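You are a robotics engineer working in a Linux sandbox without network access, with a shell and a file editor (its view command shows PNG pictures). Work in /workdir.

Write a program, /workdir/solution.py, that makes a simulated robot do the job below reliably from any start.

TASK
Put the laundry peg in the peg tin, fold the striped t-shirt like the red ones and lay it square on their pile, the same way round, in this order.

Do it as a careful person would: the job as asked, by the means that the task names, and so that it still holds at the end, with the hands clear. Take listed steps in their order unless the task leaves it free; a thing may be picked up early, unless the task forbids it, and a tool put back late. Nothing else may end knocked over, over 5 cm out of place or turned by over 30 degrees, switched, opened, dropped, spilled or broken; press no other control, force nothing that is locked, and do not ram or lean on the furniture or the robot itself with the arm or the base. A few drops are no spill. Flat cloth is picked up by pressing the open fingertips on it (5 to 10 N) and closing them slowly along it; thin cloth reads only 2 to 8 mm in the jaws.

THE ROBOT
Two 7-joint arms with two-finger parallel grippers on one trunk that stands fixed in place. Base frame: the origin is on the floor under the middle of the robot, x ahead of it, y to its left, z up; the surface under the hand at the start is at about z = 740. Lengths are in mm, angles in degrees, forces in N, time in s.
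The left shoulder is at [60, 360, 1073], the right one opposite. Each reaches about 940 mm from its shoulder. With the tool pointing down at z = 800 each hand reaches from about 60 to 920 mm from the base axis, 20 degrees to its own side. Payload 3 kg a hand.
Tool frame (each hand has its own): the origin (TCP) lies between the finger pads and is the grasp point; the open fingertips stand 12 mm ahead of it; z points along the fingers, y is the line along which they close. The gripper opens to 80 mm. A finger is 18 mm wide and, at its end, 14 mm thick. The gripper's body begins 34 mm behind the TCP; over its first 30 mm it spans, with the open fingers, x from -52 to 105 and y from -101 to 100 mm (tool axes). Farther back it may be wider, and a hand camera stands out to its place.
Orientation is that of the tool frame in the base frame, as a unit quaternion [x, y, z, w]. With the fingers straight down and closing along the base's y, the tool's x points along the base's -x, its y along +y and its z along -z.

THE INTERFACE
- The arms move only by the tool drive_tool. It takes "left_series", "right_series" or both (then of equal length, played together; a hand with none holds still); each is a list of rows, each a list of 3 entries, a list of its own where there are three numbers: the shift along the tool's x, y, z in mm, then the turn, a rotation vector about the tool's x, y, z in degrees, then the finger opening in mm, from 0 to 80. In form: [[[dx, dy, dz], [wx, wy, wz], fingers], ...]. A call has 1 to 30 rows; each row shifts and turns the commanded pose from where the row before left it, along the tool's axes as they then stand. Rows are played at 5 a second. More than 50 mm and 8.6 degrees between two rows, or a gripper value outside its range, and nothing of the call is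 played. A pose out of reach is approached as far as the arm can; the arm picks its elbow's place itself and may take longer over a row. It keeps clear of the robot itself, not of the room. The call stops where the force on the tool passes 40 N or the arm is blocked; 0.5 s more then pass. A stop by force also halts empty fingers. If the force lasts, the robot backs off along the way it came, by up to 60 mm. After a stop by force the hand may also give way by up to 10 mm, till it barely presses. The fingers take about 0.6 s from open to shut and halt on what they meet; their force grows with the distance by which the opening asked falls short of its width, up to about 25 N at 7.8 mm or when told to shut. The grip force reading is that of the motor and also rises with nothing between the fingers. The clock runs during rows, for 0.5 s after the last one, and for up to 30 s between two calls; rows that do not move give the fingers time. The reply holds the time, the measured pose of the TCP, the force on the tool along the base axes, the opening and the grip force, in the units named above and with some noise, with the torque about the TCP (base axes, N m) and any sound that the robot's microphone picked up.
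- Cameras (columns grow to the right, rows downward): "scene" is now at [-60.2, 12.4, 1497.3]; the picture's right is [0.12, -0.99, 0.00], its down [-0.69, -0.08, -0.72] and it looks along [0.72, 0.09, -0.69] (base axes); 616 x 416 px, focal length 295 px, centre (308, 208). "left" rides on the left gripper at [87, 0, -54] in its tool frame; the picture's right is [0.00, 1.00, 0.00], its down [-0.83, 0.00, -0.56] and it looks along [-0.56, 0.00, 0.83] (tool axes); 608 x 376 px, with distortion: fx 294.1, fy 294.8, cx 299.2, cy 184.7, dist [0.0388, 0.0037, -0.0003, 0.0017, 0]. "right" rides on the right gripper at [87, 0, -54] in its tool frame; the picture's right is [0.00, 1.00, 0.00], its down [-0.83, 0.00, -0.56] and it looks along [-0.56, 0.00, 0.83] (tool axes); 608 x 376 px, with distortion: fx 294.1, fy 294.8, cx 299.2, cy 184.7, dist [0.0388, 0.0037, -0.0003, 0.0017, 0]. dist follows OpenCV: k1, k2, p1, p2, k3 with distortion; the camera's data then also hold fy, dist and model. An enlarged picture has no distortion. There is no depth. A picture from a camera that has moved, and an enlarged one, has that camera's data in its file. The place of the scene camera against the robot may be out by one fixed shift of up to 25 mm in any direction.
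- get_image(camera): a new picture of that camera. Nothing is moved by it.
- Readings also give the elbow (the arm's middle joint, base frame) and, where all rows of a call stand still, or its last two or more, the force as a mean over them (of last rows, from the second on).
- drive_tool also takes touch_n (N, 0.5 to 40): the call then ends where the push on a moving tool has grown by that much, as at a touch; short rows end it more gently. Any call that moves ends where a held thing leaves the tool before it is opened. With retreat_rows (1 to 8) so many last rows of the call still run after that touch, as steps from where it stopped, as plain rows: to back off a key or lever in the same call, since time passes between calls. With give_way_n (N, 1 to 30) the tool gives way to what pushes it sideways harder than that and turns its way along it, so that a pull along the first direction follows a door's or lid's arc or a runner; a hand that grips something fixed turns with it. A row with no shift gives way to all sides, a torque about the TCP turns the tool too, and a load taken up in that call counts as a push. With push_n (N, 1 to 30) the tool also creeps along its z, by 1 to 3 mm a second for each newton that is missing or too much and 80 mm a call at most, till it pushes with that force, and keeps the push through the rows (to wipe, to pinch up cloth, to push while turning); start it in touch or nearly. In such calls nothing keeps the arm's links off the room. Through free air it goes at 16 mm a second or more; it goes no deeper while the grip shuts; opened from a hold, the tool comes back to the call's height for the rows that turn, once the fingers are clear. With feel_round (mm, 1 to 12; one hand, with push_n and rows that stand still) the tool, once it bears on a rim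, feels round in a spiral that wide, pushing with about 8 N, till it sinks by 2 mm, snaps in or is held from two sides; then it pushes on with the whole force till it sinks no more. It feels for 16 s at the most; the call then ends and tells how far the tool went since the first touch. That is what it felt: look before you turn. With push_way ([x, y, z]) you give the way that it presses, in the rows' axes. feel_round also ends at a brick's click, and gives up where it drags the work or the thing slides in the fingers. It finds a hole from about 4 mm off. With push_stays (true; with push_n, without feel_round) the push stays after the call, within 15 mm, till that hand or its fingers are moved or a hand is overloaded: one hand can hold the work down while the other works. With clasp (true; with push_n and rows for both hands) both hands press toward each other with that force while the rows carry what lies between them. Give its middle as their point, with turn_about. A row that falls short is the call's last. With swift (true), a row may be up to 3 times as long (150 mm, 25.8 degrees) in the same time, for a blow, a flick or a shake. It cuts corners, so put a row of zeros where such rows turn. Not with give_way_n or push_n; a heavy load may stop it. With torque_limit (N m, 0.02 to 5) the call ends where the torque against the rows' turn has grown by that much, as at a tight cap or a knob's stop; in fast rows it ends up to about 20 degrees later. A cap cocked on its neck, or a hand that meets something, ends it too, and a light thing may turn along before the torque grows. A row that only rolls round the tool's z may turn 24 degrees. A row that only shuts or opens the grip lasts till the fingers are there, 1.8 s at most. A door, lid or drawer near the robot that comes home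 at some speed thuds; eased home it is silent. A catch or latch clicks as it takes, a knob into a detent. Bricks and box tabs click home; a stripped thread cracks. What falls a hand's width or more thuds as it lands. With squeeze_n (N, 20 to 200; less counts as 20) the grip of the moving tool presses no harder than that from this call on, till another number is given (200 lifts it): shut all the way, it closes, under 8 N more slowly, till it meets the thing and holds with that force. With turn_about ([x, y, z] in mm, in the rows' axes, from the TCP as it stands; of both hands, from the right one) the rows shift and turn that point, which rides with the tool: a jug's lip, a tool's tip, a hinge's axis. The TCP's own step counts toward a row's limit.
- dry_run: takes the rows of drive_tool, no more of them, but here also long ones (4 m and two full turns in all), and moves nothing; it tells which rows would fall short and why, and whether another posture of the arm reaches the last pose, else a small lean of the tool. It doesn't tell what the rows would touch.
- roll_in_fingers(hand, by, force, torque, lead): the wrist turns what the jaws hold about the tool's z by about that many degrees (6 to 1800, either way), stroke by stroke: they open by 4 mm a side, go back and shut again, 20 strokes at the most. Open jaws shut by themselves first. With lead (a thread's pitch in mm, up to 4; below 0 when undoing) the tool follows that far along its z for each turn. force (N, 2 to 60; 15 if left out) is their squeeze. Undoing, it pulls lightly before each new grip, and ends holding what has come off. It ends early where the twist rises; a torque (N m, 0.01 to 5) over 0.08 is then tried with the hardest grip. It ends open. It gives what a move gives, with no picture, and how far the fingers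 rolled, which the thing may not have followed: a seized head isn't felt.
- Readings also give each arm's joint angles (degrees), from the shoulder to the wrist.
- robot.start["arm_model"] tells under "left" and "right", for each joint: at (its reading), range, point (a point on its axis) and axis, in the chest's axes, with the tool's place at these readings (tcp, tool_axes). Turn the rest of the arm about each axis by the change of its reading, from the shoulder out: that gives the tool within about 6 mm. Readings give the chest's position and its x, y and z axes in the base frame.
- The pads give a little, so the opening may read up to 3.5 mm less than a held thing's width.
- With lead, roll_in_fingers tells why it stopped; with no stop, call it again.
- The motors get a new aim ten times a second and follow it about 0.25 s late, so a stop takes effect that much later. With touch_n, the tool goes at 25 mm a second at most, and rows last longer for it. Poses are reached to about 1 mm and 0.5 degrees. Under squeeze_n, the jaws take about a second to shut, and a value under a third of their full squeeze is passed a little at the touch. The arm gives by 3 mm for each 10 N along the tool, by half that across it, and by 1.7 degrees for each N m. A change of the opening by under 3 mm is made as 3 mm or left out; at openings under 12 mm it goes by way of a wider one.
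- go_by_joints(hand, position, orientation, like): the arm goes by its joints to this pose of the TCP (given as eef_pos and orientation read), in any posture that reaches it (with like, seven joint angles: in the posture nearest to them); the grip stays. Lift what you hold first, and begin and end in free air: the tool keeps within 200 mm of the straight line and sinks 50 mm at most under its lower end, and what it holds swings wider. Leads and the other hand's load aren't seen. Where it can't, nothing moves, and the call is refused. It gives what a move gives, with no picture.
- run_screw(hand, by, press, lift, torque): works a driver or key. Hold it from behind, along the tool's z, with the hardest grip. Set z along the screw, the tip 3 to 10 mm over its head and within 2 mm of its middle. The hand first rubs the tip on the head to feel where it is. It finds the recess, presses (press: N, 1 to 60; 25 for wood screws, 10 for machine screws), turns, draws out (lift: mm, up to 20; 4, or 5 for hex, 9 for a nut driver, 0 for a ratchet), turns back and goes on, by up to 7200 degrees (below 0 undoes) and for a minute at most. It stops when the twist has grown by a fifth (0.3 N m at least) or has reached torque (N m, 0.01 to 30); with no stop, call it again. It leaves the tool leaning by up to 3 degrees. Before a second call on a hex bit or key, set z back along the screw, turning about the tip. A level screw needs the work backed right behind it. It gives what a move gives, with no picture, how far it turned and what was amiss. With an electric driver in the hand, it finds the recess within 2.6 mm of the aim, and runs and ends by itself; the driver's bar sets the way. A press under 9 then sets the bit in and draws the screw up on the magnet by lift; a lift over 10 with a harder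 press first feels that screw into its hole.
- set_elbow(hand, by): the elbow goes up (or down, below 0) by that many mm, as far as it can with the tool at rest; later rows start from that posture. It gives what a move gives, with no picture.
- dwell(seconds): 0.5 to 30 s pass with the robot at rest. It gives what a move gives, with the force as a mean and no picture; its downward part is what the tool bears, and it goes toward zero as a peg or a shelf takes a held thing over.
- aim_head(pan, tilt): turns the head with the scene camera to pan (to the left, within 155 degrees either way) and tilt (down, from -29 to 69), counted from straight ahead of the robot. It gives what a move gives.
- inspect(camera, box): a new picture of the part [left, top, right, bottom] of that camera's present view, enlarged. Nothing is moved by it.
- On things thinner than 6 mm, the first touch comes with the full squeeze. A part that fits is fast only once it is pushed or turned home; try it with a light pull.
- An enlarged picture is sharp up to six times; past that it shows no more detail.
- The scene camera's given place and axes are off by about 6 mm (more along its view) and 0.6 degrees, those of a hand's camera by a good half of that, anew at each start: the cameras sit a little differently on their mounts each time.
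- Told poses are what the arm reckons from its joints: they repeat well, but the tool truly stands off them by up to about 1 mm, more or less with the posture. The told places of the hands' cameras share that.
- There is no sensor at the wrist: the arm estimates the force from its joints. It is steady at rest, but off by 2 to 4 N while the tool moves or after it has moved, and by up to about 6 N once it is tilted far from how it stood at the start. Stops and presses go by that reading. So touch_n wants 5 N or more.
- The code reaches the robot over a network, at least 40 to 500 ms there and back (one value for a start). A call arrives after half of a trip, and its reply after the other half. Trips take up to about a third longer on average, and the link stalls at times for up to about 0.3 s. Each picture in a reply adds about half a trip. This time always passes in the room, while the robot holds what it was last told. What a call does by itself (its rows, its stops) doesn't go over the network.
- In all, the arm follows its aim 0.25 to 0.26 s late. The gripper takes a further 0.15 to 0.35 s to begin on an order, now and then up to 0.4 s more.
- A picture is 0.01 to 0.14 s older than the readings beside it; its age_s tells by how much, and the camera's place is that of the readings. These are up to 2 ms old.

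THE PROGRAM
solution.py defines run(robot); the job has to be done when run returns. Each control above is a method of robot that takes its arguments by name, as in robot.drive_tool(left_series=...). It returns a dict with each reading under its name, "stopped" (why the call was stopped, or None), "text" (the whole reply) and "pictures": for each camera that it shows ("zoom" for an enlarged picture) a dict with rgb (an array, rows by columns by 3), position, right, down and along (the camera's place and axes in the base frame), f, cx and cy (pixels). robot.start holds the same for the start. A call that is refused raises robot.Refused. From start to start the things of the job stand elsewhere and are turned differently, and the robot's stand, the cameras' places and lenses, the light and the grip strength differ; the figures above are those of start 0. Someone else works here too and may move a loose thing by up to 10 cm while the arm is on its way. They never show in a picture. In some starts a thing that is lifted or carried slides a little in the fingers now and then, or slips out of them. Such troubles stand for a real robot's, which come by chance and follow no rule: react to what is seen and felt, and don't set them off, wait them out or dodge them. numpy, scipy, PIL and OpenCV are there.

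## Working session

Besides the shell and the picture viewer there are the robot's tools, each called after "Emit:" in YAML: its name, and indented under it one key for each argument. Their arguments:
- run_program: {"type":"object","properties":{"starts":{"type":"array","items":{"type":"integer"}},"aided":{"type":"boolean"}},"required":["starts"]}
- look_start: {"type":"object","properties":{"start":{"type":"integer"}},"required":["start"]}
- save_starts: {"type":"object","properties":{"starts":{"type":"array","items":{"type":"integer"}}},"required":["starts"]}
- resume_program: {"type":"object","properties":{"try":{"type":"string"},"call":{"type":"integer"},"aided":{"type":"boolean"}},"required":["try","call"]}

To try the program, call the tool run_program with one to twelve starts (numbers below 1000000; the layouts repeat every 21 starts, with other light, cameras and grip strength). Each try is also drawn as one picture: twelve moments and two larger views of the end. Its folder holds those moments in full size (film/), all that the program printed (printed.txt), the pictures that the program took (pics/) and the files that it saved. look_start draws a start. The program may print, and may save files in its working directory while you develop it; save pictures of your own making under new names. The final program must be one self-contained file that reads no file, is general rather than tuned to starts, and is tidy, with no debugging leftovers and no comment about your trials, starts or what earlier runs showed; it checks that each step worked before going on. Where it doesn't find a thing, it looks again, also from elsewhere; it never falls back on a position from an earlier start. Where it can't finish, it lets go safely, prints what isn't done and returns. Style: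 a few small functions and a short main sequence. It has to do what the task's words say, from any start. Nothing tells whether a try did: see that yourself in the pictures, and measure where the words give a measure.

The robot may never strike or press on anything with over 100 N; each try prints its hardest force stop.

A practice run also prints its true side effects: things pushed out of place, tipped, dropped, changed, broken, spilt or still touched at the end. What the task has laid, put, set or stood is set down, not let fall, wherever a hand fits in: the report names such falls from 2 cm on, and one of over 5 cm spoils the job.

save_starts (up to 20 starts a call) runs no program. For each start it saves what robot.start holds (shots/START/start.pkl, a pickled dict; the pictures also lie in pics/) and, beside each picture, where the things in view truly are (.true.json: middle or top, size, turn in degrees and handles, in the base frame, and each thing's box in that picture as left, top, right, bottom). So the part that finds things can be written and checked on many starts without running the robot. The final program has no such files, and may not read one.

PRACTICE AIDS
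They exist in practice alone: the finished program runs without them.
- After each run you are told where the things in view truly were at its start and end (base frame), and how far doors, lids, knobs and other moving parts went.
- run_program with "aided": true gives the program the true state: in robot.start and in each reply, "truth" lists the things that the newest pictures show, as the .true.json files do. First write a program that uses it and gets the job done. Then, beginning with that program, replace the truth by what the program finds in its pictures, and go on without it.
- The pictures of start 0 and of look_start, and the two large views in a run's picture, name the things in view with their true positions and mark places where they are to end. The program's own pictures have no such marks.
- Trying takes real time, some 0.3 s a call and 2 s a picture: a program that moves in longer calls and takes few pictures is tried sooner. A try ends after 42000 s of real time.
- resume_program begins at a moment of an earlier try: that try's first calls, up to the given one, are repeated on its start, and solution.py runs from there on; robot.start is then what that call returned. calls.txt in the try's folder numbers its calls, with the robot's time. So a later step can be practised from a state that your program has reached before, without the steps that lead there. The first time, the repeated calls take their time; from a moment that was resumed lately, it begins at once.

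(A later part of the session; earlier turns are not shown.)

```bash
cd /workdir && cat src/c_move.py
```

```text
# ---------------------------------------------------------------- moving

Aim = namedtuple('Aim', 'place turn opening', defaults=[None])


def shoulder(hand):
    return np.array([60.0, 360.0 * SIDE[hand], 1073.0])


def outward(hand, place):
    return heading(np.asarray(place)[:2] - shoulder(hand)[:2])


def tilt(lean, toward):
    return Rotation.from_rotvec(lean * np.append(way(toward - 90), 0), degrees=True)


def upright(yaw, lean=0.0, toward=0.0):
    """Fingers down and closing across the heading yaw, then leant with their tips toward another heading."""
    return tilt(lean, toward) * Rotation.from_euler('z', yaw, degrees=True) * Rotation.from_quat([0, 1, 0, 0])


def stretch(hand, aim):
    """How far the wrist is from the shoulder; the arm is straight at about 715."""
    fingers = aim.turn.apply([0, 0, 1])
    d = aim.place - 207 * fingers - shoulder(hand)
    return np.hypot(d @ fingers, np.linalg.norm(d - (d @ fingers) * fingers) - 88)


def first_in_reach(hand, aims, limit):
    aims = list(aims)
    return next((a for a in aims if stretch(hand, a) < limit), None) or min(aims, key=lambda a: stretch(hand, a))


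def in_air(hand, place, yaw, opening=None, most=75):
    """The hand at this place, leaning outward no more than the reach asks for."""
    place = np.array(place, float)
    return first_in_reach(hand, (Aim(place, upright(yaw, lean, outward(hand, place)), opening)
                                 for lean in range(0, most + 1, 3)), 690)


def on_table(hand, spot, yaw):
    """The hand with both fingertips level on the table: it turns off the yaw asked if leaning isn't enough."""
    place, out = np.append(spot, TABLE + TIPS), outward(hand, spot)
    yaws = [out + np.clip(wrap(yaw - out), -limit, limit) for limit in range(180, -1, -10)]
    return first_in_reach(hand, (Aim(place, upright(yaw, lean, yaw + np.clip(wrap(out - yaw), -10, 10)))
                                 for yaw in yaws for lean in range(0, 21, 2)), 704)


def side_by_side(far, places, flip=0.0):
    """Both hands close together, leaning away from each other; the far one has its camera toward the other.

    The near hand stands askew. As the held cloth flips over (from 0 to 1), it turns the other way so as not to twist it.
    """
    near = OTHER[far]
    axis = heading(places[far] - places[near])
    duck = np.clip((places[near][2] - 830) / 5, 0, 15)          # the near wrist has to pass under the far arm
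    leans = {far: [(apart, 0) for apart in range(-8, 0, 2)] + [(0, lean) for lean in range(0, 76, 2)],
             near: [(20, lean) for lean in np.arange(duck, 76, 2)]}
    return {hand: first_in_reach(hand, (Aim(places[hand], tilt(lean, outward(hand, places[hand]))
                                            * upright(axis + skew * (1 - 2 * flip), apart, axis + skew))
                                        for apart, lean in leans[hand]), 702)
            for hand, skew in ((far, 0), (near, 30 * SIDE[far]))}


def farthest_x(hand, y, radius):
    return shoulder(hand)[0] + np.sqrt(radius ** 2 - (y - shoulder(hand)[1]) ** 2)


def raised(aim, by, opening=None):
    return Aim(aim.place + [0, 0, by], aim.turn, opening)


def looking_at(hand, spot, height, yaw=0.0):
    """The hand with its camera this high over the table and looking down at the spot."""
    def aim(lean):
        turn = upright(yaw, -lean, yaw)
        ray = turn.apply([-0.40, 0, 0.92])
        return Aim(np.append(spot, TABLE) + ray * height / ray[2] - turn.apply(CAMERA), turn, 80)
    return first_in_reach(hand, map(aim, np.arange(min(15, (height - 170) / 20), -31, -3)), 690)


def between(start, end, step):
    """The aims of the hands, row by row, on their straight way from start to end."""
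    shift = {hand: end[hand].place - start[hand].place for hand in end}
    turn = {hand: (start[hand].turn.inv() * end[hand].turn).as_rotvec(degrees=True) for hand in end}
    swing = 17.0 if step > 50 else 8.4
    count = int(max(max(np.linalg.norm(shift[hand]) / step, np.linalg.norm(turn[hand]) / swing) for hand in end)) + 1
    return [{hand: Aim(start[hand].place + share * shift[hand],
                       start[hand].turn * Rotation.from_rotvec(share * turn[hand], degrees=True), end[hand].opening)
             for hand in end} for share in np.arange(1, count + 1) / count]


class Arms:
    def __init__(self, robot):
        self.robot, self.readings = robot, dict(robot.start)
        self.opening = {hand: 80.0 for hand in SIDE}
        self.camera = robot.start['pictures']['scene']
        self.newest = 'left'           # the hand that pinched last

    def call(self, control, **arguments):
        reply = getattr(self.robot, control)(**arguments)
        self.readings.update(reply)
        return reply

    def now(self, hand):
        return Aim(np.array(self.readings[hand + '_eef_pos']), Rotation.from_quat(self.readings[hand + '_orientation']))

    def width(self, hand):
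        return self.readings[hand + '_width']

    def holds(self, hand):
        return self.opening[hand] == 0 and self.width(hand) > 0.9 and self.readings[hand + '_grasp_force'] > 1.2

    def late(self):
        return self.readings['time_s'] > PATIENCE

    def holding(self):
        return [hand for hand in SIDE if self.holds(hand)]

    def play(self, stations, **options):
        """One call that takes the hands to these stations, a row for each. Returns why it was stopped, if it was."""
        series = {}
        for hand in stations[0]:
            aims = [self.now(hand)] + [station[hand] for station in stations]
            series[hand + '_series'] = [[at.turn.inv().apply(to.place - at.place).tolist(),
                                         (at.turn.inv() * to.turn).as_rotvec(degrees=True).tolist(), to.opening]
                                        for at, to in zip(aims, aims[1:])]
        return self.call('drive_tool', **series, **options)['stopped']

    def move(self, paths, step=47.0, rest=0, **options):
        """Take the hands together through their aims. Returns whether a touch that was asked for ended it."""
        paths = {hand: [path] if isinstance(path, Aim) else path for hand, path in paths.items()}
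        todo = [{hand: self.now(hand) for hand in paths}]
        for leg in range(max(map(len, paths.values())) + rest):
            aims = {hand: path[min(leg, len(path) - 1)] for hand, path in paths.items()}
            self.opening.update({hand: float(aim.opening) for hand, aim in aims.items() if aim.opening is not None})
            todo += between(todo[-1], {hand: aim._replace(opening=self.opening[hand]) for hand, aim in aims.items()}, step)
        if step > 50:
            options['swift'] = True
        del todo[0]
        while todo:
            stopped = self.play((between({h: self.now(h) for h in paths}, todo[0], step) + todo[1:])[:30], **options)
            if stopped and 'touch_n' in options and 'asked' in stopped:
                return True
            if stopped:
                raise (Slip if 'held thing left' in stopped else Trouble)(stopped)
            gaps = [sum(np.linalg.norm(aims[h].place - self.now(h).place) for h in paths) for aims in todo[:30]]
            cut_short = len(paths) > 1 and 'push_n' not in options and gaps[-1] > 14      # one arm waited for the other
            del todo[:np.argmin(gaps) + 1 if cut_short else 30]
        return False

    def travel(self, paths):
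        """A brisk move through free air."""
        self.move(paths, step=95.0, rest=1)

    def carry(self, paths, **options):
        """A move that checks that every hand that was shut still holds something afterwards."""
        touched = self.move(paths, **options)
        if any(self.opening[hand] == 0 and not self.holds(hand) for hand in paths):
            raise Slip('it slipped out of the fingers')
        return touched

    def pinch(self, aims, opening, height, inward=None):
        """Press the open fingertips on cloth that is this high at most, and shut them along it.

        At an edge, the finger that is farther inward stays where it is. A hand that misses tries once more.
        """
        inward = {hand: np.append(inward[hand] if inward else (0, 0), 0) for hand in aims}
        for approach in ((65, 65, 25, 0), (20, 20, 0)):
            self.move({hand: [raised(aim, height + z, opening) for z in approach] for hand, aim in aims.items()}, step=95)
            paths = {hand: [self.now(hand)] * (3 + int(height / 2.6)) for hand in aims}
            self.move({hand: path + [Aim(path[0].place + opening / 2 * inward[hand], path[0].turn, 0)]
                       for hand, path in paths.items()}, push_n=7)
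            if not all(map(self.holds, aims)):
                self.call('dwell', seconds=0.5)
            self.newest = list(aims)[-1]
            aims = {hand: aim._replace(place=aim.place + 4 * inward[hand]) for hand, aim in aims.items() if not self.holds(hand)}
            opening += 10
            if not aims:
                return
        raise Slip('the fingers took no cloth')

    def unwind(self, hand, aim):
        """Go there with the elbow up again, if it has drifted to where it gets in the other arm's way."""
        if np.abs(self.readings[hand + '_joint angles'][2:5:2]).max() > 25:
            try:
                self.call('go_by_joints', hand=hand, position=aim.place.tolist(), orientation=aim.turn.as_quat().tolist(),
                          like=[-26, -35, 0, 150, 0, 60, -26])
            except self.robot.Refused:
                pass

    def picture(self, camera):
        return self.call('get_image', camera=camera)['pictures'][camera]

    def turn_head(self, pan, tilt):
        self.call('aim_head', pan=pan, tilt=tilt)
        self.camera = self.picture('scene')

    def scene(self, corners):
        """The scene camera's enlarged picture of the room between these points."""
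        col, row = project(self.camera, corners)
        rows, cols = self.camera['rgb'].shape[:2]
        box = np.clip([col.min(), row.min(), col.max(), row.max()], 0, [cols, rows] * 2)
        return self.call('inspect', camera='scene', box=box.astype(int).tolist())['pictures']['zoom']
```

```bash
cd /workdir && sed -n 1,340p src/d_job.py
```

```text
# ---------------------------------------------------------------- the table

class Table:
    """Where things are: the near edge, the tin, the pile and the free stretch between them."""

    def __init__(self, arms):
        self.tin = self.pile = self.home = None
        park(arms)
        for pan in (0, -25, 25):
            arms.turn_head(pan, 44)
            view = survey(arms)
            self.tin = self.tin or find_box(view, view.blue, 125, 85)
            self.pile = self.pile or find_box(view, view.red, *FOLDED)
            if self.tin and self.pile:
                break
        else:
            raise Trouble('the tin or the pile is not in view')
        if pan:
            arms.turn_head(0, 44)
        self.edge = find_edge(view) + 35
        self.middle = self.free_middle()
        self.edge = find_edge(look_down(arms, self))

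    def room(self):
        """The least and the most y at which the shirt's middle leaves room for it on both sides."""
        side = np.abs(way(self.pile.angle)) @ FOLDED[::-1] / 2
        return self.pile.centre[1] + side + 255, self.tin.centre[1] - 288

    def free_middle(self, wish=None):
        low, high = self.room()
        wish = np.clip((low + high) / 2, -80, 0) if wish is None else wish
        return float(np.clip(wish, low, high)) if low < high else (low + high) / 2

    def height_under(self, aims, least):
        """How high things may stand where the hands come down."""
        near = [np.all(np.abs(Lie(box.centre, box.angle).own(aim.place[:2])) < [box.width / 2 + 42, box.length / 2 + 42])
                for box in (self.tin, self.pile) for aim in aims.values()]
        return 56 if any(near) else least

    @property
    def near_hand(self):
        return 'left' if self.middle > 0 else 'right'


def park(arms):
    aims = {hand: in_air(hand, [380, 520 * SIDE[hand], 1100], 0, 80) for hand in SIDE}
    arms.travel(aims)
    for hand, aim in aims.items():
        arms.unwind(hand, aim)


def aside(table, hand, opening=80):
    return in_air(hand, [470, np.clip(table.middle + 450 * SIDE[hand], -520, 520), 1020], -45 * SIDE[hand], opening)


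def survey(arms):
    picture = arms.scene([[x, y, TABLE] for x in (470, 1050) for y in (-760, 620)])
    return View(picture, (440, -800), (1080, 620), TABLE + 15, 2.5)


def look_at(arms, hand, spot, height, level, yaw=0.0, half=(220, 240), others=None):
    arms.travel({hand: looking_at(hand, spot, height, yaw), **(others or {})})
    return View(arms.picture(hand), np.subtract(spot, half), np.add(spot, half), level, 2.0 if height > 260 else 1.5)


def look_down(arms, table, height=530, level=TABLE + 5):
    """The whole free stretch from above."""
    hand = table.near_hand
    return look_at(arms, hand, (table.edge + 0.32 * height, table.middle), height, level, half=(0.6 * height, 400),
                   others={OTHER[hand]: aside(table, OTHER[hand])})


def rise(arms, hands, by=110):
    """Let go and take the hands straight up."""
    arms.move({hand: [raised(arms.now(hand), 0, min(80, arms.width(hand) + 28)), raised(arms.now(hand), by)]
               for hand in hands})


def let_go(arms, table):
    """Bring whatever is still held down on the free stretch, and open."""
    held = arms.holding()
    free = [hand for hand in SIDE if hand not in held]
    if free:
        rise(arms, free, 60)
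        arms.travel({hand: aside(table, hand) for hand in free})
    if held:
        apart = 110 * (len(held) - 1)
        spots = {hand: [table.edge + 140, table.middle + apart * SIDE[hand]] for hand in held}
        heights = (max(900, arms.now(held[0]).place[2]), TABLE + 60)
        arms.move({hand: [in_air(hand, spots[hand] + [z], -60 * SIDE[hand]) for z in heights] for hand in held})
        rise(arms, held)


# ---------------------------------------------------------------- the peg

def along(hand, box):
    """The yaw at which the fingers close across the box's length."""
    out = outward(hand, box.centre)
    return out + wrap(box.angle - out, 180)


def free_spot(view, table):
    """A place on the table that both hands reach, well clear of everything."""
    room = distance_to(view, morph(larger_things(view), cv2.MORPH_OPEN, 3))
    spots = view.points(view.x > table.edge + 45)
    reach = np.maximum(*(np.linalg.norm(spots - shoulder(hand)[:2], axis=1) + 15 * SIDE[hand] for hand in SIDE))
    return spots[np.argmax(np.minimum(view.at(room, spots), 120) - 0.05 * reach - 999 * (reach > 775))]


def pick_peg(arms, table, hand, peg):
    """Returns False, with the peg untouched, if the fingers would land on the shirt."""
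    for height in (290, 170):
        view = look_at(arms, hand, peg.centre, height, TABLE + 12, along(hand, peg),
                       others={OTHER[hand]: aside(table, OTHER[hand])})
        peg = find_peg(view)
        if peg is None:
            raise Trouble('the peg is not where it was')
    if view.at(distance_to(view, larger_things(view) & view.cloth), peg.centre + np.outer([-30, 30], way(peg.angle + 90))).min() < 10:
        return False
    grasp = in_air(hand, np.append(peg.centre, TABLE + TIPS + 4), along(hand, peg), most=18)
    arms.move({hand: raised(grasp, 28, 46)})
    arms.move({hand: grasp}, touch_n=8)
    arms.carry({hand: [raised(arms.now(hand), 0, 0), raised(grasp, 30), raised(grasp, 115)]})
    return True


def set_peg_down(arms, hand, spot, floor, yaw):
    aim = in_air(hand, np.append(spot, floor + TIPS + 4), yaw, most=9)
    arms.carry({hand: raised(aim, 40)})
    arms.carry({hand: aim}, touch_n=6)
    arms.move({hand: [raised(arms.now(hand), 0, arms.width(hand) + 14), raised(aim, 100)]})


def peg_in_tin(arms, table):
    view = look_at(arms, 'left', table.tin.centre, 220, TABLE + 14, along('left', table.tin))
    tin = find_box(view, view.blue, 125, 85)
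    if tin is None:
        return False
    table.tin = tin
    inside = morph(view.hull(view.blue | (np.hypot(view.x - tin.centre[0], view.y - tin.centre[1]) < 45)),
                   cv2.MORPH_ERODE, view.size(12))
    return morph(inside & ~view.blue, cv2.MORPH_OPEN, view.size(6)).sum() * view.res ** 2 > 450


def bring_peg_to_tin(arms, table):
    hand = 'left'
    for height in (130, 60):
        yaw = along(hand, table.tin)
        arms.carry({hand: in_air(hand, np.append(table.tin.centre - 0.4 * height * way(yaw), TABLE + 50 + height), yaw)},
                   rest=1)
        view = View(arms.picture(hand), table.tin.centre - 220, table.tin.centre + 220, TABLE + 33, 1.5)
        table.tin = find_box(view, view.blue, 125, 85) or table.tin
    set_peg_down(arms, hand, table.tin.centre, TABLE + 4, along(hand, table.tin))


def put_peg_in_tin(arms, table):
    """Only the left hand reaches the tin: the right one brings it a peg that lies too far off."""
    for attempt in range(7):
        try:
            park(arms)
            view = survey(arms)
            peg = find_peg(view) or find_peg(look_down(arms, table))
            if peg is None and peg_in_tin(arms, table):
                return
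            hand = 'left' if peg and np.linalg.norm(peg.centre - shoulder('left')[:2]) < 775 else 'right'
            if peg is None or not pick_peg(arms, table, hand, peg):
                move_shirt(arms, table, table.middle + (120 if attempt % 2 == 0 else -100))
            elif hand == 'right':
                spot = free_spot(view, table)
                arms.carry({hand: in_air(hand, np.append(spot, TABLE + 130), 60)})
                set_peg_down(arms, hand, spot, TABLE, 60)
            else:
                bring_peg_to_tin(arms, table)
                if peg_in_tin(arms, table):
                    return
        except Trouble as trouble:
            print('peg:', trouble)
            let_go(arms, table)
    raise Trouble('the peg is not in the tin')


def move_shirt(arms, table, y):
    """Lift the shirt off whatever it covers, and let it down in a heap at this y."""
    hand, x = pinch_corner(arms, table), table.edge + 165
    places = [arms.now(hand).place + [0, 0, 200], [x, y, 1270], [x, y, TABLE + 70]]
    arms.carry({hand: [in_air(hand, place, facing(hand)) for place in places]})
    rise(arms, [hand])


# ---------------------------------------------------------------- opening the shirt

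def facing(hand):
    """The yaw at which two hands hold a sheet between them, their cameras outward."""
    return -90.0 * SIDE[hand]


def pinch_at(arms, table, hand, spot, yaw, opening=32, height=10):
    aims = {hand: on_table(hand, spot, yaw)}
    arms.pinch(aims, opening, table.height_under(aims, height))


def pinch_corner(arms, table):
    """Take the shirt by the corner that sticks out at its near left. Plain cloth, near the collar, is for the left hand."""
    view = look_down(arms, table)
    clear_of_tin = np.hypot(view.x - table.tin.centre[0], view.y - table.tin.centre[1]) > 115
    mask = view.shirt(clear_of_tin & (view.x > table.edge))
    tip = farthest_tip(view.points(mask), way(120), 36)
    hand = 'left' if abs(view.at(view.stripes(mask), tip)) < 0.5 else 'right'
    hand = hand if np.linalg.norm(tip - shoulder(hand)[:2]) < 805 else OTHER[hand]
    arms.travel({OTHER[hand]: aside(table, OTHER[hand])})
    pinch_at(arms, table, hand, tip, 30 if hand == 'right' else -60, 36, 20)
    return hand


def take_far_corner(arms, table, keeper):
    """Let the shirt hang from one hand, draw it out on the table, and pinch the trailing corner with the other."""
    hand, side, x = OTHER[keeper], SIDE[keeper], table.edge + 135
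    places = [np.append(arms.now(keeper).place[:2], max(arms.now(keeper).place[2], TABLE + 145)),
              [x, table.middle - 60 * side, 1300]]
    arms.carry({keeper: [in_air(keeper, place, facing(keeper)) for place in places], hand: aside(table, hand)}, step=70)
    places = [[x, table.middle - 150 * side, 1270], [x, table.middle + 270 * side, 885]]
    arms.carry({keeper: [in_air(keeper, place, facing(keeper)) for place in places]})
    view = look_at(arms, hand, (x, table.middle - 50 * side), 340, TABLE + 5, facing(hand), half=(200, 290))
    pinch_at(arms, table, hand, farthest_tip(view.points(view.shirt(view.x > table.edge)), [0, -side], 30), facing(hand))


def sheet(table, x, height, span):
    return {hand: in_air(hand, [x, table.middle + SIDE[hand] * span / 2, TABLE + height], facing(hand)) for hand in SIDE}


def span_of(arms):
    return np.linalg.norm(arms.now('left').place - arms.now('right').place)


def hang_taut(arms, table):
    """Lift the shirt with both hands, draw it taut and see how it hangs."""
    x, height = table.edge + 150, 475
    aims = sheet(table, x, height, max(span_of(arms) - 5, 270))
    arms.carry({hand: [raised(arms.now(hand), 70), aim] for hand, aim in aims.items()})
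    arms.carry(sheet(table, x, height, 560), step=10, touch_n=5)
    span = span_of(arms)
    low, high = (TABLE, table.middle - span / 2 - 100), (TABLE + height - 20, table.middle + span / 2 + 100)
    picture = arms.scene([[x, y, z] for z in (low[0], high[0] + 60) for y in (low[1], high[1])])
    return Hang(View(picture, low, high, x, 2.5, upright=True), arms.now('left').place, span)


TAKES = [('hem', (148, 7), (0.7, -0.7), 0),             # places on the rim to move a hand to: the part, its (u, v),
         ('sleeve', (186, 358), (0.57, 0.82), 0),       # the way out of the cloth, and how much worse it serves
         ('sleeve', (140, 384), (0.43, 0.9), 30),
         ('sleeve', (100, 399), (0.36, 0.93), 70)]


def nearest_grip(own):
    """Which part of the shirt this (u, v) is nearest to, on which side, and how near."""
    side = np.sign(own[0]) or 1.0
    gaps = {part: np.linalg.norm(own * [side, 1] - grip) for part, grip in GRIPS.items()}
    part = min(gaps, key=gaps.get)
    return part, side, gaps[part]


def hangs_by_one_side(hang):
    """Whether the left hand has a sleeve, and the right one the hem corner on the same side."""
    parts, sides, gaps = zip(*map(nearest_grip, hang.ends))
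    near = [gap < 80 or (abs(u) > 75 and v > 360) for gap, (u, v) in zip(gaps, hang.ends)]
    return hang.misfit < MISFIT and parts == tuple(PARTS.values()) and sides[0] == sides[1] and all(near)


def next_grip(hang):
    """The hand that keeps its hold, and the free-hanging (s, d) for the other, with the way out of the cloth there."""
    options = []
    ring = 20 * way(np.arange(0, 360, 45)).T
    for keeper, at in (('left', 0), ('right', hang.span)):
        kept, kept_side, gap = nearest_grip(hang.grips[keeper])
        for (part, own, out, worse), side in ((take, side) for take in TAKES for side in (1, -1)):
            place, beyond = (hang.place((own + mm * np.array(out)) * [side, 1]) for mm in (0, 20))
            if place[1] > 130 and abs(place[0] - at) > 130 and hang.layers(place + ring).max() < 2:
                diagonal = int(side != kept_side)
                changes_left = 2 if part == kept else diagonal if kept == PARTS[keeper] else 4 - diagonal
                cost = worse + (gap if kept == 'hem' else 30 + 3 * gap) + 150 * changes_left
                options.append((cost, keeper, place, beyond - place))
    return min(options, key=lambda option: option[0])[1:] if options else None


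def regrip(arms, table, hang, keeper, place, out):
    """Lay the hanging part on the table, trailing toward the robot, and move one hand to this place on it."""
    hand, span = OTHER[keeper], hang.span - 25
    x = min(table.edge + max(hang.depth, place[1] + 30), *(farthest_x(h, table.middle + SIDE[h] * span / 2, 860) for h in SIDE))
    start, end = sheet(table, x - hang.depth - 25, hang.depth + 25, span), sheet(table, x, 85, span)
    arms.carry({h: [start[h], end[h]] for h in SIDE})
    rise(arms, [hand], 60)
    expected = np.array([x + 45 - place[1], table.middle + span * (0.5 - place[0] / hang.span)])
    view = look_at(arms, hand, (table.edge + 110, expected[1]), 340, TABLE + 5, facing(hand), half=(190, 260))
    spot = farthest_tip(view.points(view.shirt(view.x > table.edge)), -out[::-1], 34, expected)
    spot[0] = max(spot[0], table.edge + 22)
    pinch_at(arms, table, hand, spot, heading(arms.now(keeper).place[:2] - spot))


def change_grip(arms, table, hang):
    """Move one hand to a better place on the shirt, or just give up the older grip if none is in sight."""
    choice = next_grip(hang) if hang.misfit < MISFIT else None
    if choice:
        regrip(arms, table, hang, *choice)
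    else:
        hand = OTHER[arms.newest]
        arms.move({hand: raised(arms.now(hand), 0, 40)}, rest=2)


def hold_one_side(arms, table):
    """Take the shirt up and change grips till it hangs by one side. Returns how it hangs and the number of changes."""
    changes = 0
    while not arms.late():
        held = arms.holding()
        try:
            if not held:
                pinch_corner(arms, table)
            elif len(held) == 1:
                take_far_corner(arms, table, held[0])
            else:
                hang = hang_taut(arms, table)
                if hangs_by_one_side(hang):
                    return hang, changes
                change_grip(arms, table, hang)
        except Slip:
            free_empty_hands(arms)
        changes += 1
    raise Trouble('the shirt does not come to lie flat')


def free_empty_hands(arms):
    empty = [hand for hand in SIDE if not arms.holds(hand)]
    if empty:
        rise(arms, empty, 70)


# ---------------------------------------------------------------- folding

def in_turn(*aims):
    return {hand: [both[hand] for both in aims] for hand in aims[0]}
```

```bash
cd /workdir && sed -n 340,660p src/d_job.py; cat dev/x2.py; cat dev/x.py; cat dev/build.sh
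```

```text
def fold_over(arms, creases, reaches, heights, pose):
    """Carry the held edge over the crease and let go.

    For each hand: a point of the crease, the way on from it, and the height of the cloth on which the edge lands.
    pose gives the hands' aims for their places and the share of the fold that is done.
    """
    def aims(ahead, up, beyond=0, lift=0, opening=None):
        places = {hand: np.append(creases[hand] + ahead * reach + (beyond - 0.8 * heights[hand] * (up == 0)) * unit(reach),
                                  TABLE + TIPS + heights[hand] + up * np.linalg.norm(reach) + lift)
                  for hand, reach in reaches.items()}
        return {hand: aim._replace(opening=opening) for hand, aim in pose(places, (ahead + 1) / 2).items()}
    gap = 17 + max(map(arms.width, SIDE))
    arms.carry(in_turn(aims(-1, 0.03), aims(-0.6, 0.52), aims(0, 0.8), aims(0.55, 0.55), aims(1, 0, 0, 4)), step=35)
    arms.move(in_turn(*[aims(1, 0, 0, 0, gap)] * 3, aims(1, 0, 26), aims(1, 0, 34, 100)), step=35)


def fold_side(arms, lie, grips, side):
    """Fold the near (-1) or far (1) side, held at these (u, v), onto the shirt. The far sleeve lands on the near one."""
    inward, turn = -side * lie.axes[0], lie.angle - 90

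    def pose(places, done):
        return {hand: Aim(place, upright(facing(hand) + turn, -14, heading(inward))) if done == 1
                else in_air(hand, place, facing(hand) + turn, most=20) for hand, place in places.items()}
    fold_over(arms, {hand: lie.place([side * CREASE, v]) for hand, (_, v) in grips.items()},
              {hand: (u - CREASE) * inward for hand, (u, _) in grips.items()}, {'left': 27 if side > 0 else 14, 'right': 14}, pose)


JAW = 40.0                         # the opening for taking an edge


def lay_across(arms, table, hang, exact):
    """Lay the shirt down toward the robot and fold the side that is held back over it."""
    u = {hand: GRIPS[part][0] if exact else np.clip(abs(hang.grips[hand][0]), 120, CORNERS[part][0] - 20)
         for hand, part in PARTS.items()}
    run = np.sqrt((span_of(arms) - 14) ** 2 - (u['left'] - u['right']) ** 2)
    grips = {'left': (u['left'], GRIPS['hem'][1] + run), 'right': (u['right'], GRIPS['hem'][1])}
    y = table.free_middle(-44) - LENGTH / 2
    far = min(farthest_x(hand, y + v, 895) for hand, (_, v) in grips.items())
    x = min(table.edge + CREASE + 20, 652, far - 240,
            farthest_x('left', y + GRIPS['sleeve'][1], 832) - GRIPS['sleeve'][0] - JAW / 2)
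    lie, paths = Lie((x, y), 90), {}
    for hand, (u, v) in grips.items():
        end = np.append(lie.place([6 - u, v]), TABLE + TIPS + 20)
        top = np.array([min(far, x + 285), end[1], TABLE + TIPS + 262 + u])
        paths[hand] = [in_air(hand, place, facing(hand)) for place in (top, top, top, (top + end) / 2, end)]
    arms.carry(paths)
    fold_side(arms, lie, grips, -1)
    return lie


def pinch_far_side(arms, table, points, lies, to_fold):
    """Take the far edge by the sleeve and by the hem. To fold the sleeve, take it nearer to its tip."""
    aims, inward = {}, {}
    for hand, part in PARTS.items():
        lie = lies[part]
        u, v = GRIPS[part] + [JAW / 2, 0]
        if part == 'sleeve':
            own, u = lie.own(points), u + 20 * to_fold
            v = min(v + 4, own[np.abs(own[:, 0] - u) < 5, 1].max(initial=v - 20 * to_fold) - 15)
        x, y = lie.place([u, v])
        aims[hand] = on_table(hand, [min(x, farthest_x(hand, y, 835)), y], facing(hand) + lie.angle - 90)
        inward[hand] = -lie.axes[0]
    arms.pinch(aims, JAW, table.height_under(aims, 10), inward)


def lies_true(lie, lies):
    """Whether the far corners are where the near crease says they should be."""
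    hem, sleeve = (lie.own(lies[part].place(corner)) - corner for part, corner in CORNERS.items())
    return np.all(np.abs(hem) < [30, 35]) and np.all(np.abs(sleeve + [9, 10]) < [36, 50])


def fold_sides(arms, table):
    """Turn the shirt over till it lies flat on its front, and fold both sides in."""
    uneven = 0
    while True:
        hang, changes = hold_one_side(arms, table)
        exact = changes == 0 and max(nearest_grip(own)[2] for own in hang.ends) < 50
        try:
            guess = lay_across(arms, table, hang, exact)
            view = look_down(arms, table)
            mask = view.shirt()
            points = view.points(mask)
            lies = {part: corner_lie(points, guess, part) for part in CORNERS}
            flat = flatness(view, mask, lies)
            uneven += int(flat < 0.6) + 2 * int(flat < 0.22)
            if uneven > 2:              # it is twisted in itself: let it hang from one corner again
                uneven = 0
                continue
            lie, crooked = near_crease(points, guess)
            ready = exact and hang.front and flat > 0.6 and crooked < 16 and lies_true(lie, lies)
            pinch_far_side(arms, table, points, lies, ready)
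            if ready:
                return fold_side(arms, lie, {hand: (lie.own(arms.now(hand).place[:2])[0], 1.025 * GRIPS[part][1] - 4)
                                             for hand, part in PARTS.items()}, 1)
        except Slip:
            free_empty_hands(arms)


def pinch_right_end(arms, table, points, box, far, inset, height):
    """Take both corners of the folded shirt's right end, this far in. Returns where each hand then is."""
    lie, spots = Lie(box.centre, box.angle), {}
    u, v = lie.own(points).T
    middle = np.percentile(u[v < 70 - box.length / 2], [2, 98]).mean()
    for hand, across in ((far, APART / 2), (OTHER[far], -APART / 2)):
        end = v[np.abs(u - middle - 0.9 * across) < 14].min(initial=25 - box.length / 2)
        spots[hand] = lie.place([middle + across, end + inset])
    opening = inset + 15
    aims = side_by_side(far, {hand: np.append(spot - opening / 2 * lie.axes[1], TABLE + TIPS) for hand, spot in spots.items()})
    park(arms)
    arms.travel({hand: raised(aim._replace(place=aim.place + [0, 130 * SIDE[hand], 0]), 130) for hand, aim in aims.items()})
    arms.pinch(aims, opening, table.height_under(aims, height), dict.fromkeys(SIDE, lie.axes[1]))
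    return spots


def fold_in_half(arms, table):
    """Fold the hem half of the strip onto the collar half."""
    view = look_down(arms, table, 480, TABLE + 8)
    points = view.points(view.shirt())
    strip = outline_of(points, 90)
    if strip.length < 385 or abs(strip.width - FOLDED[1]) > 25 or bulge(points, strip) > 18:
        raise Trouble('the sides are not folded neatly')
    spots, leftward = pinch_right_end(arms, table, points, strip, 'right', 30, 13), way(strip.angle)
    crease = strip.centre + (strip.length / 2 - FOLDED[0] + 21) * leftward          # it will roll out a little when lifted
    reaches = {hand: (crease - spot) @ leftward * leftward for hand, spot in spots.items()}

    def pose(places, done):
        aims, share = side_by_side('right', places, done), np.clip((places['left'][1] + 40) / 130, 0, 1)
        dodge = tilt(-20 * share, 90) * tilt(5 * share, 0)          # the left wrist makes way for the right forearm
        return {**aims, 'left': aims['left']._replace(turn=dodge * aims['left'].turn)}
    fold_over(arms, {hand: spots[hand] + reaches[hand] for hand in SIDE}, reaches, dict.fromkeys(SIDE, 22), pose)


# ---------------------------------------------------------------- stacking

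def look_at_pile(arms, table, level):
    return look_at(arms, 'right', table.pile.centre, 400, level, half=(260, 280), others={'left': aside(table, 'left')})


def find_pile(arms, table, covered=False):
    """See where the pile stands now; its angle is the heading of its collar end. Where it first stood is its home."""
    for _ in range(2):
        view = look_at_pile(arms, table, TABLE + (44 if covered else 34))
        box = find_box(view, view.footprint(view.red | (covered and view.cloth), 24), *FOLDED)
        if box:
            collar = table.pile.angle + wrap(box.angle - table.pile.angle, 90) if table.home else collar_heading(view, box)
            shortfall = 0 if covered else (FOLDED[0] - box.length) / 2 + 2
            table.pile = Box(box.centre + shortfall * way(wrap(collar, 180)), *FOLDED, collar)
            table.home = table.home or table.pile
            return table.pile
        park(arms)
        view = survey(arms)
        box = find_box(view, view.red | (covered and view.cloth & view.top), *FOLDED)
        table.pile = table.pile._replace(centre=(box or table.pile).centre)
    raise Trouble('the pile is not in view')


def slide(arms, start, end, top, force):
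    """Press the right hand's open fingertips on what is this high at most, and draw it from one aim to the other."""
    arms.travel({'right': [raised(start, top + z, 80) for z in (100, 30, 4)]})
    for _ in range(5):
        arms.move({'right': [arms.now('right')] * 5}, push_n=min(force, 9))
        if arms.readings['right_contact_force'][2] > min(force, 9) / 2:
            break
    arms.move({'right': [arms.now('right')] * 3}, push_n=force)
    arms.move({'right': raised(end, arms.now('right').place[2] - end.place[2])}, step=force - 2, push_n=force)
    rise(arms, ['right'])


def draw_pile(arms, table, spot):
    for _ in range(3):
        pile, yaw = table.pile, wrap(table.pile.angle, 180)
        slide(arms, on_table('right', pile.centre, yaw), on_table('right', spot, 10), PILE_TOP - TABLE, 16)
        table.pile = pile._replace(centre=spot, angle=pile.angle + 10 - yaw)
        if np.linalg.norm(find_pile(arms, table).centre - spot) < 35:
            return
    raise Trouble('the pile does not follow the hand')


def make_room(arms, table):
    """Draw the pile aside if it stands where the shirt is to be folded."""
    find_pile(arms, table)
    low, high = table.room()
    middle = min(high, -80)
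    if low > min(high + 10, -40):
        x, y = table.home.centre
        draw_pile(arms, table, np.array([x, min(y, middle - 380)]))
    table.middle = table.free_middle()


def push_pile(arms, pile, side, distance, turn):
    """Push the pile along an arc with both fingertips at its foot; side is the push's heading against the pile's."""
    def pile_at(done):
        angle = turn * done / distance
        return pile._replace(centre=pile.centre + done * way(pile.angle + side + angle / 2), angle=pile.angle + angle)

    def aim(done, back, up=0):
        toward = pile_at(done).angle + side
        spot = pile_at(done).centre - (FOLDED[int(side % 180 != 0)] / 2 + 12 + back) * way(toward)
        return Aim(np.append(spot, TABLE + 20 + up), upright(toward, 18, toward), 80)
    arms.travel({'right': [Aim(aim(0, 30, 150).place, upright(45)), aim(0, 30, 120), aim(0, 30, 50)]})
    if not arms.move({'right': aim(0, 28)}, touch_n=12):
        arms.move({'right': [aim(0, 5), aim(distance, 0)]}, step=12, touch_n=15)
    done = min(np.linspace(0, distance, 60), key=lambda d: np.linalg.norm(aim(d, 0).place[:2] - arms.now('right').place[:2]))
    arms.travel({'right': [aim(done, 30, 10), aim(done, 35, 120), Aim(aim(done, 35, 150).place, upright(45))]})
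    return pile_at(done)


def push_pile_home(arms, table, covered):
    """Push the pile back to its place: once from its side and once from its end, which share the turn."""
    for _ in range(3):
        pile, home = table.pile, table.home
        turn, share = wrap(home.angle - pile.angle), 0.5
        if np.linalg.norm(home.centre - pile.centre) < 30 and abs(turn) < 18:
            return
        for _ in range(6):
            ways = way(pile.angle + np.array([share * turn / 2 - 90, (1 + share) * turn / 2]))
            across, ahead = np.linalg.solve(ways, home.centre - pile.centre)
            share = abs(across) / (abs(across) + abs(ahead) + 1)
        for side, distance, part in ((-90, across, share), (0, ahead, 1 - share)):
            if abs(distance) > 12:
                table.pile = push_pile(arms, table.pile, side + 180 * (distance < 0), abs(distance), part * turn)
        find_pile(arms, table, covered)
    raise Trouble('the pile is not back in its place')


def carry_to_pile(arms, table, points):
    """Lift the folded shirt by its crease, turn its collar half the pile's way and draw it down onto the pile."""
    packet, pile = outline_of(points, 90), table.pile
    far, inset = 'left' if abs(wrap(pile.angle)) < 90 else 'right', 26
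    spots = pinch_right_end(arms, table, points, packet, far, inset, 19)
    start, axis = (spots['left'] + spots['right']) / 2, heading(spots[far] - spots[OTHER[far]])
    end = pile.centre + (inset - packet.length / 2) * way(pile.angle)
    angle, hang = pile.angle + 3 * SIDE[far], packet.length - inset          # the hanging cloth lags behind the turn
    across = wrap(angle, 180) + 90 * SIDE[far]

    def aims(middle, axis, z, flip):
        return side_by_side(far, {hand: np.append(middle + half * way(axis), z + TIPS)
                                  for hand, half in ((far, APART / 2), (OTHER[far], -APART / 2))}, flip)

    def over(run, up, flip=1.0, lean=0, opening=None):
        return {hand: Aim(aim.place, tilt(lean, angle) * aim.turn, opening)
                for hand, aim in aims(end + run * way(angle), across, PILE_TOP + up, flip).items()}
    top, turn = end + (hang + 25) * way(angle), wrap(across - axis)
    arms.carry(in_turn(aims(start + [0, 30], axis, TABLE + 100, 0.2), aims(start + [0, 30], axis + 0.25 * turn, TABLE + 195, 0.4),
                       aims(0.75 * start + 0.25 * top, axis + 0.55 * turn, PILE_TOP + hang + 30, 0.5),
                       over(hang + 25, hang + 27, 0.5)), step=30, rest=3)
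    arms.carry(in_turn(over(hang - 8, hang - 20, 0.6), over(hang / 2, hang / 2 - 8, 0.8), over(35, 36, lean=12),
                       over(0, 18, lean=20)), step=28)
    gap = 20 + max(map(arms.width, SIDE))
    arms.move(in_turn(*[over(-9, 17, lean=20, opening=gap)] * 3, over(-24, 60, lean=20), over(-30, 130)), step=35)
    arms.travel({hand: Aim(arms.now(hand).place + [0, 130 * SIDE[hand], 60], arms.now(hand).turn) for hand in SIDE})
    park(arms)


def lay_on_pile(arms, table):
    view = look_down(arms, table, 400, TABLE + 16)
    points = view.points(view.shirt())
    packet = outline_of(points, 90)
    if abs(packet.length - FOLDED[0] + 12) > 30 or abs(packet.width - FOLDED[1]) > 27 or bulge(points, packet) > 20:
        raise Trouble('the shirt is not folded neatly')
    find_pile(arms, table)
    draw_pile(arms, table, np.array([min(table.edge + 122, 650), min(-240, packet.centre[1] - packet.length / 2 - 175)]))
    view = look_at(arms, 'left', packet.centre, 400, TABLE + 22, others={'right': aside(table, 'right')})
    carry_to_pile(arms, table, view.points(view.shirt()))


def packet_on_pile(arms, table):
    view = look_at_pile(arms, table, PILE_TOP + 14)
    return outline_of(view.points(view.footprint(view.shirt(), 12)), table.pile.angle)


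def square_up(arms, table):
    """Slide the folded shirt under the fingertips till its edges are over the pile's. Returns whether they are."""
    pile, packet = table.pile, packet_on_pile(arms, table)
    for _ in range(2):
        shift, turn = pile.centre - packet.centre, np.clip(wrap(pile.angle - packet.angle), -8, 8)
        if overhang(packet, pile) < 15 or not 7 < np.linalg.norm(shift) + abs(turn) < 70:
            break
        spot, yaw = packet.centre + 20 * unit(shift), wrap(pile.angle, 180)
        slide(arms, on_table('right', spot, yaw), on_table('right', spot + shift, yaw + turn), 74, 7)
        packet = packet_on_pile(arms, table)
    return overhang(packet, pile) < 27


def covers_pile(arms, table):
    view = look_at_pile(arms, table, PILE_TOP)
    own = Lie(table.pile.centre, table.pile.angle).own(view.points(morph(view.cloth, cv2.MORPH_OPEN, view.size(10))))
    return np.all(np.abs(own) < np.add(FOLDED[::-1], 60) / 2, axis=1).sum() * view.res ** 2 > 600


def fold_and_stack(arms, table):
    done = False
    while not done and not arms.late():
        try:
            if table.home and covers_pile(arms, table):
                move_shirt(arms, table, table.middle + 80)
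            make_room(arms, table)
            fold_sides(arms, table)
            fold_in_half(arms, table)
            lay_on_pile(arms, table)
            done = square_up(arms, table)
        except Trouble as trouble:
            print('shirt:', trouble)
            let_go(arms, table)
    if table.home:
        push_pile_home(arms, table, done or covers_pile(arms, table))
    if not done:
        raise Trouble('the shirt does not lie neatly folded on the pile')


def run(robot):
    arms = Arms(robot)
    try:
        table = Table(arms)
        put_peg_in_tin(arms, table)
        fold_and_stack(arms, table)
    except Trouble as trouble:
        print('Not done:', trouble)
    park(arms)

import os, time, re
_N = int(os.getcwd().split('start')[-1].split('_')[0]) if 'start' in os.getcwd() else 0
REAL = 1500
class Dry(Arms):
    def __init__(self, arms):
        self.robot, self.readings, self.opening = arms.robot, dict(arms.readings), dict(arms.opening)
        self.rows = {h: [] for h in SIDE}
    def call(self, control, **kw):
        for h in SIDE:
            a = self.now(h); p, t = a.place, a.turn
            for r in kw[h + '_series']:
                p = p + t.apply(r[0]); t = t * Rotation.from_rotvec(r[1], degrees=True)
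                self.rows[h].append(r)
            self.readings[h + '_eef_pos'] = p; self.readings[h + '_orientation'] = t.as_quat()
        return {'stopped': None}
    def carry(self, paths, step=47, **o): return _move(self, paths, step=min(step * STEP, 95), **o)
    def move(self, paths, step=47, **o): return _move(self, paths, step=min(step * STEP, 95), **o)
    def pinch(self, aims, *a): self.move({h: [raised(aim, 60), raised(aim, 8)] for h, aim in aims.items()}, step=95)
    def ask(self):
        keep = [i for i in range(len(self.rows['left'])) if max(np.abs(self.rows[h][i][:2]).max() for h in SIDE) > 0.01]
        r = self.robot.dry_run(**{h + '_series': [self.rows[h][i] for i in keep][:30] for h in SIDE})
        return len(keep), re.sub(r'; (no clear|another) posture[^)]*|hand would fall short|\(1 is at the shoulder\)', '', r['text'][:900].replace('\n', ' | '))
STEP = 2
def dev_run(robot):
    global park, look_down
    arms = Arms(robot)
    real_park = park
    k = _N % 12
    x, y = (624, 652)[k % 2], (-140, -110, -80, -60, -44, -20)[k // 2]
    class T: height_under = lambda *a: 10
    for step in ('half', 'carry'):
        crease = y + 4; centre = np.array([x, crease + 106.])
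        T.pile = Box(np.array([min(x + 12, 650), min(-240, crease - 175)]), 229, 189, 10)
        d = Dry(arms)
        def travel(paths):
            if not d.rows['left']:
                arms.travel(paths); d.readings = dict(arms.readings); d.readings.update({h + '_width': 5 for h in SIDE})
        d.travel = travel
        park = lambda a: None if d.rows['left'] else real_park(arms)
        if step == 'carry':
            carry_to_pile(d, T(), centre + np.random.uniform(-1, 1, (9000, 2)) * [94, 106])
        else:
            class V:
                shirt = lambda s: None
                points = lambda s, m: np.array([x, y]) + np.random.uniform(-1, 1, (19000, 2)) * [94, 212]
            look_down = lambda *a: V()
            fold_in_half(d, T())
        log('VARIANT', x, y, step, *d.ask())

import os, time
_N = int(os.getcwd().split('start')[-1].split('_')[0]) if 'start' in os.getcwd() else 0
REAL = 9300
def snap(arms, corners, name):
    cv2.imwrite(f"v{_S['n']:02d}z_{name}{_S['calls']}.png", arms.scene(corners)['rgb'][..., ::-1])
_carry = Arms.carry
def _peeking(self, paths, **options):
    r = _carry(self, paths, **options)
    if _S.get('where') in ('carry_to_pile', 'fold_in_half'):
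        p = self.now('right').place
        snap(self, [p + [0, y, z] for y in (-180, 330) for z in (-300, 60)], 'peek')
    return r
Arms.carry = _peeking
_fold_in_half = fold_in_half
def fold_in_half(*a):
    global REAL
    REAL = max(REAL, min(12600, time.time() - _T0 + 4200))
    return _fold_in_half(*a)
def reds():
    return [(np.round(t['centre'][:2]).astype(int).tolist(), int(wrap(t['yaw'] + 90, 180))) for t in _S['truth'] or [] if t['name'].startswith('folded')]
_look_at_pile = look_at_pile
def look_at_pile(*a):
    r = _look_at_pile(*a); log('reds', str(reds())); return r
_fold_and_stack = fold_and_stack
def fold_and_stack(arms, table):
    _fold_and_stack(arms, table)
    print('JOB DONE at', _S['t'], np.round(np.hstack(table.home)), reds())
    packet = packet_on_pile(arms, table)
    yaw = wrap(table.pile.angle, 180)
    for kind in ('drag', 'push')[::1 if _N % 2 else -1]:
        shift = 15 * way(yaw + 90) * (1 if kind == 'drag' else -1)
        log('EXPERIMENT', kind, shift)
        if kind == 'drag':
            spot = packet.centre + 20 * unit(shift) - 30 * way(yaw)
            slide(arms, on_table('right', spot, yaw), on_table('right', spot + shift, yaw), 74, 7)
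        else:
            def aim(back, up=0):
                return Aim(np.append(packet.centre - (packet.width / 2 + 9 + back) * unit(shift), PILE_TOP + 17 + up), upright(heading(shift)), 80)
            arms.travel({'right': [aim(25, 120), aim(25, 20)]})
            arms.move({'right': [aim(25), aim(-20), aim(15)]}, touch_n=12)
            arms.travel({'right': aim(15, 120)})
        packet = packet_on_pile(arms, table)
#!/bin/bash
# usage: build.sh [final | extra.py]
cd /workdir
if [ "$1" = final ]; then cat src/[a-z]_*.py > solution.py; else cat src/[a-z]_*.py dev/names.py $1 dev/wrap.py > solution.py; fi
python3 -m py_compile solution.py
```

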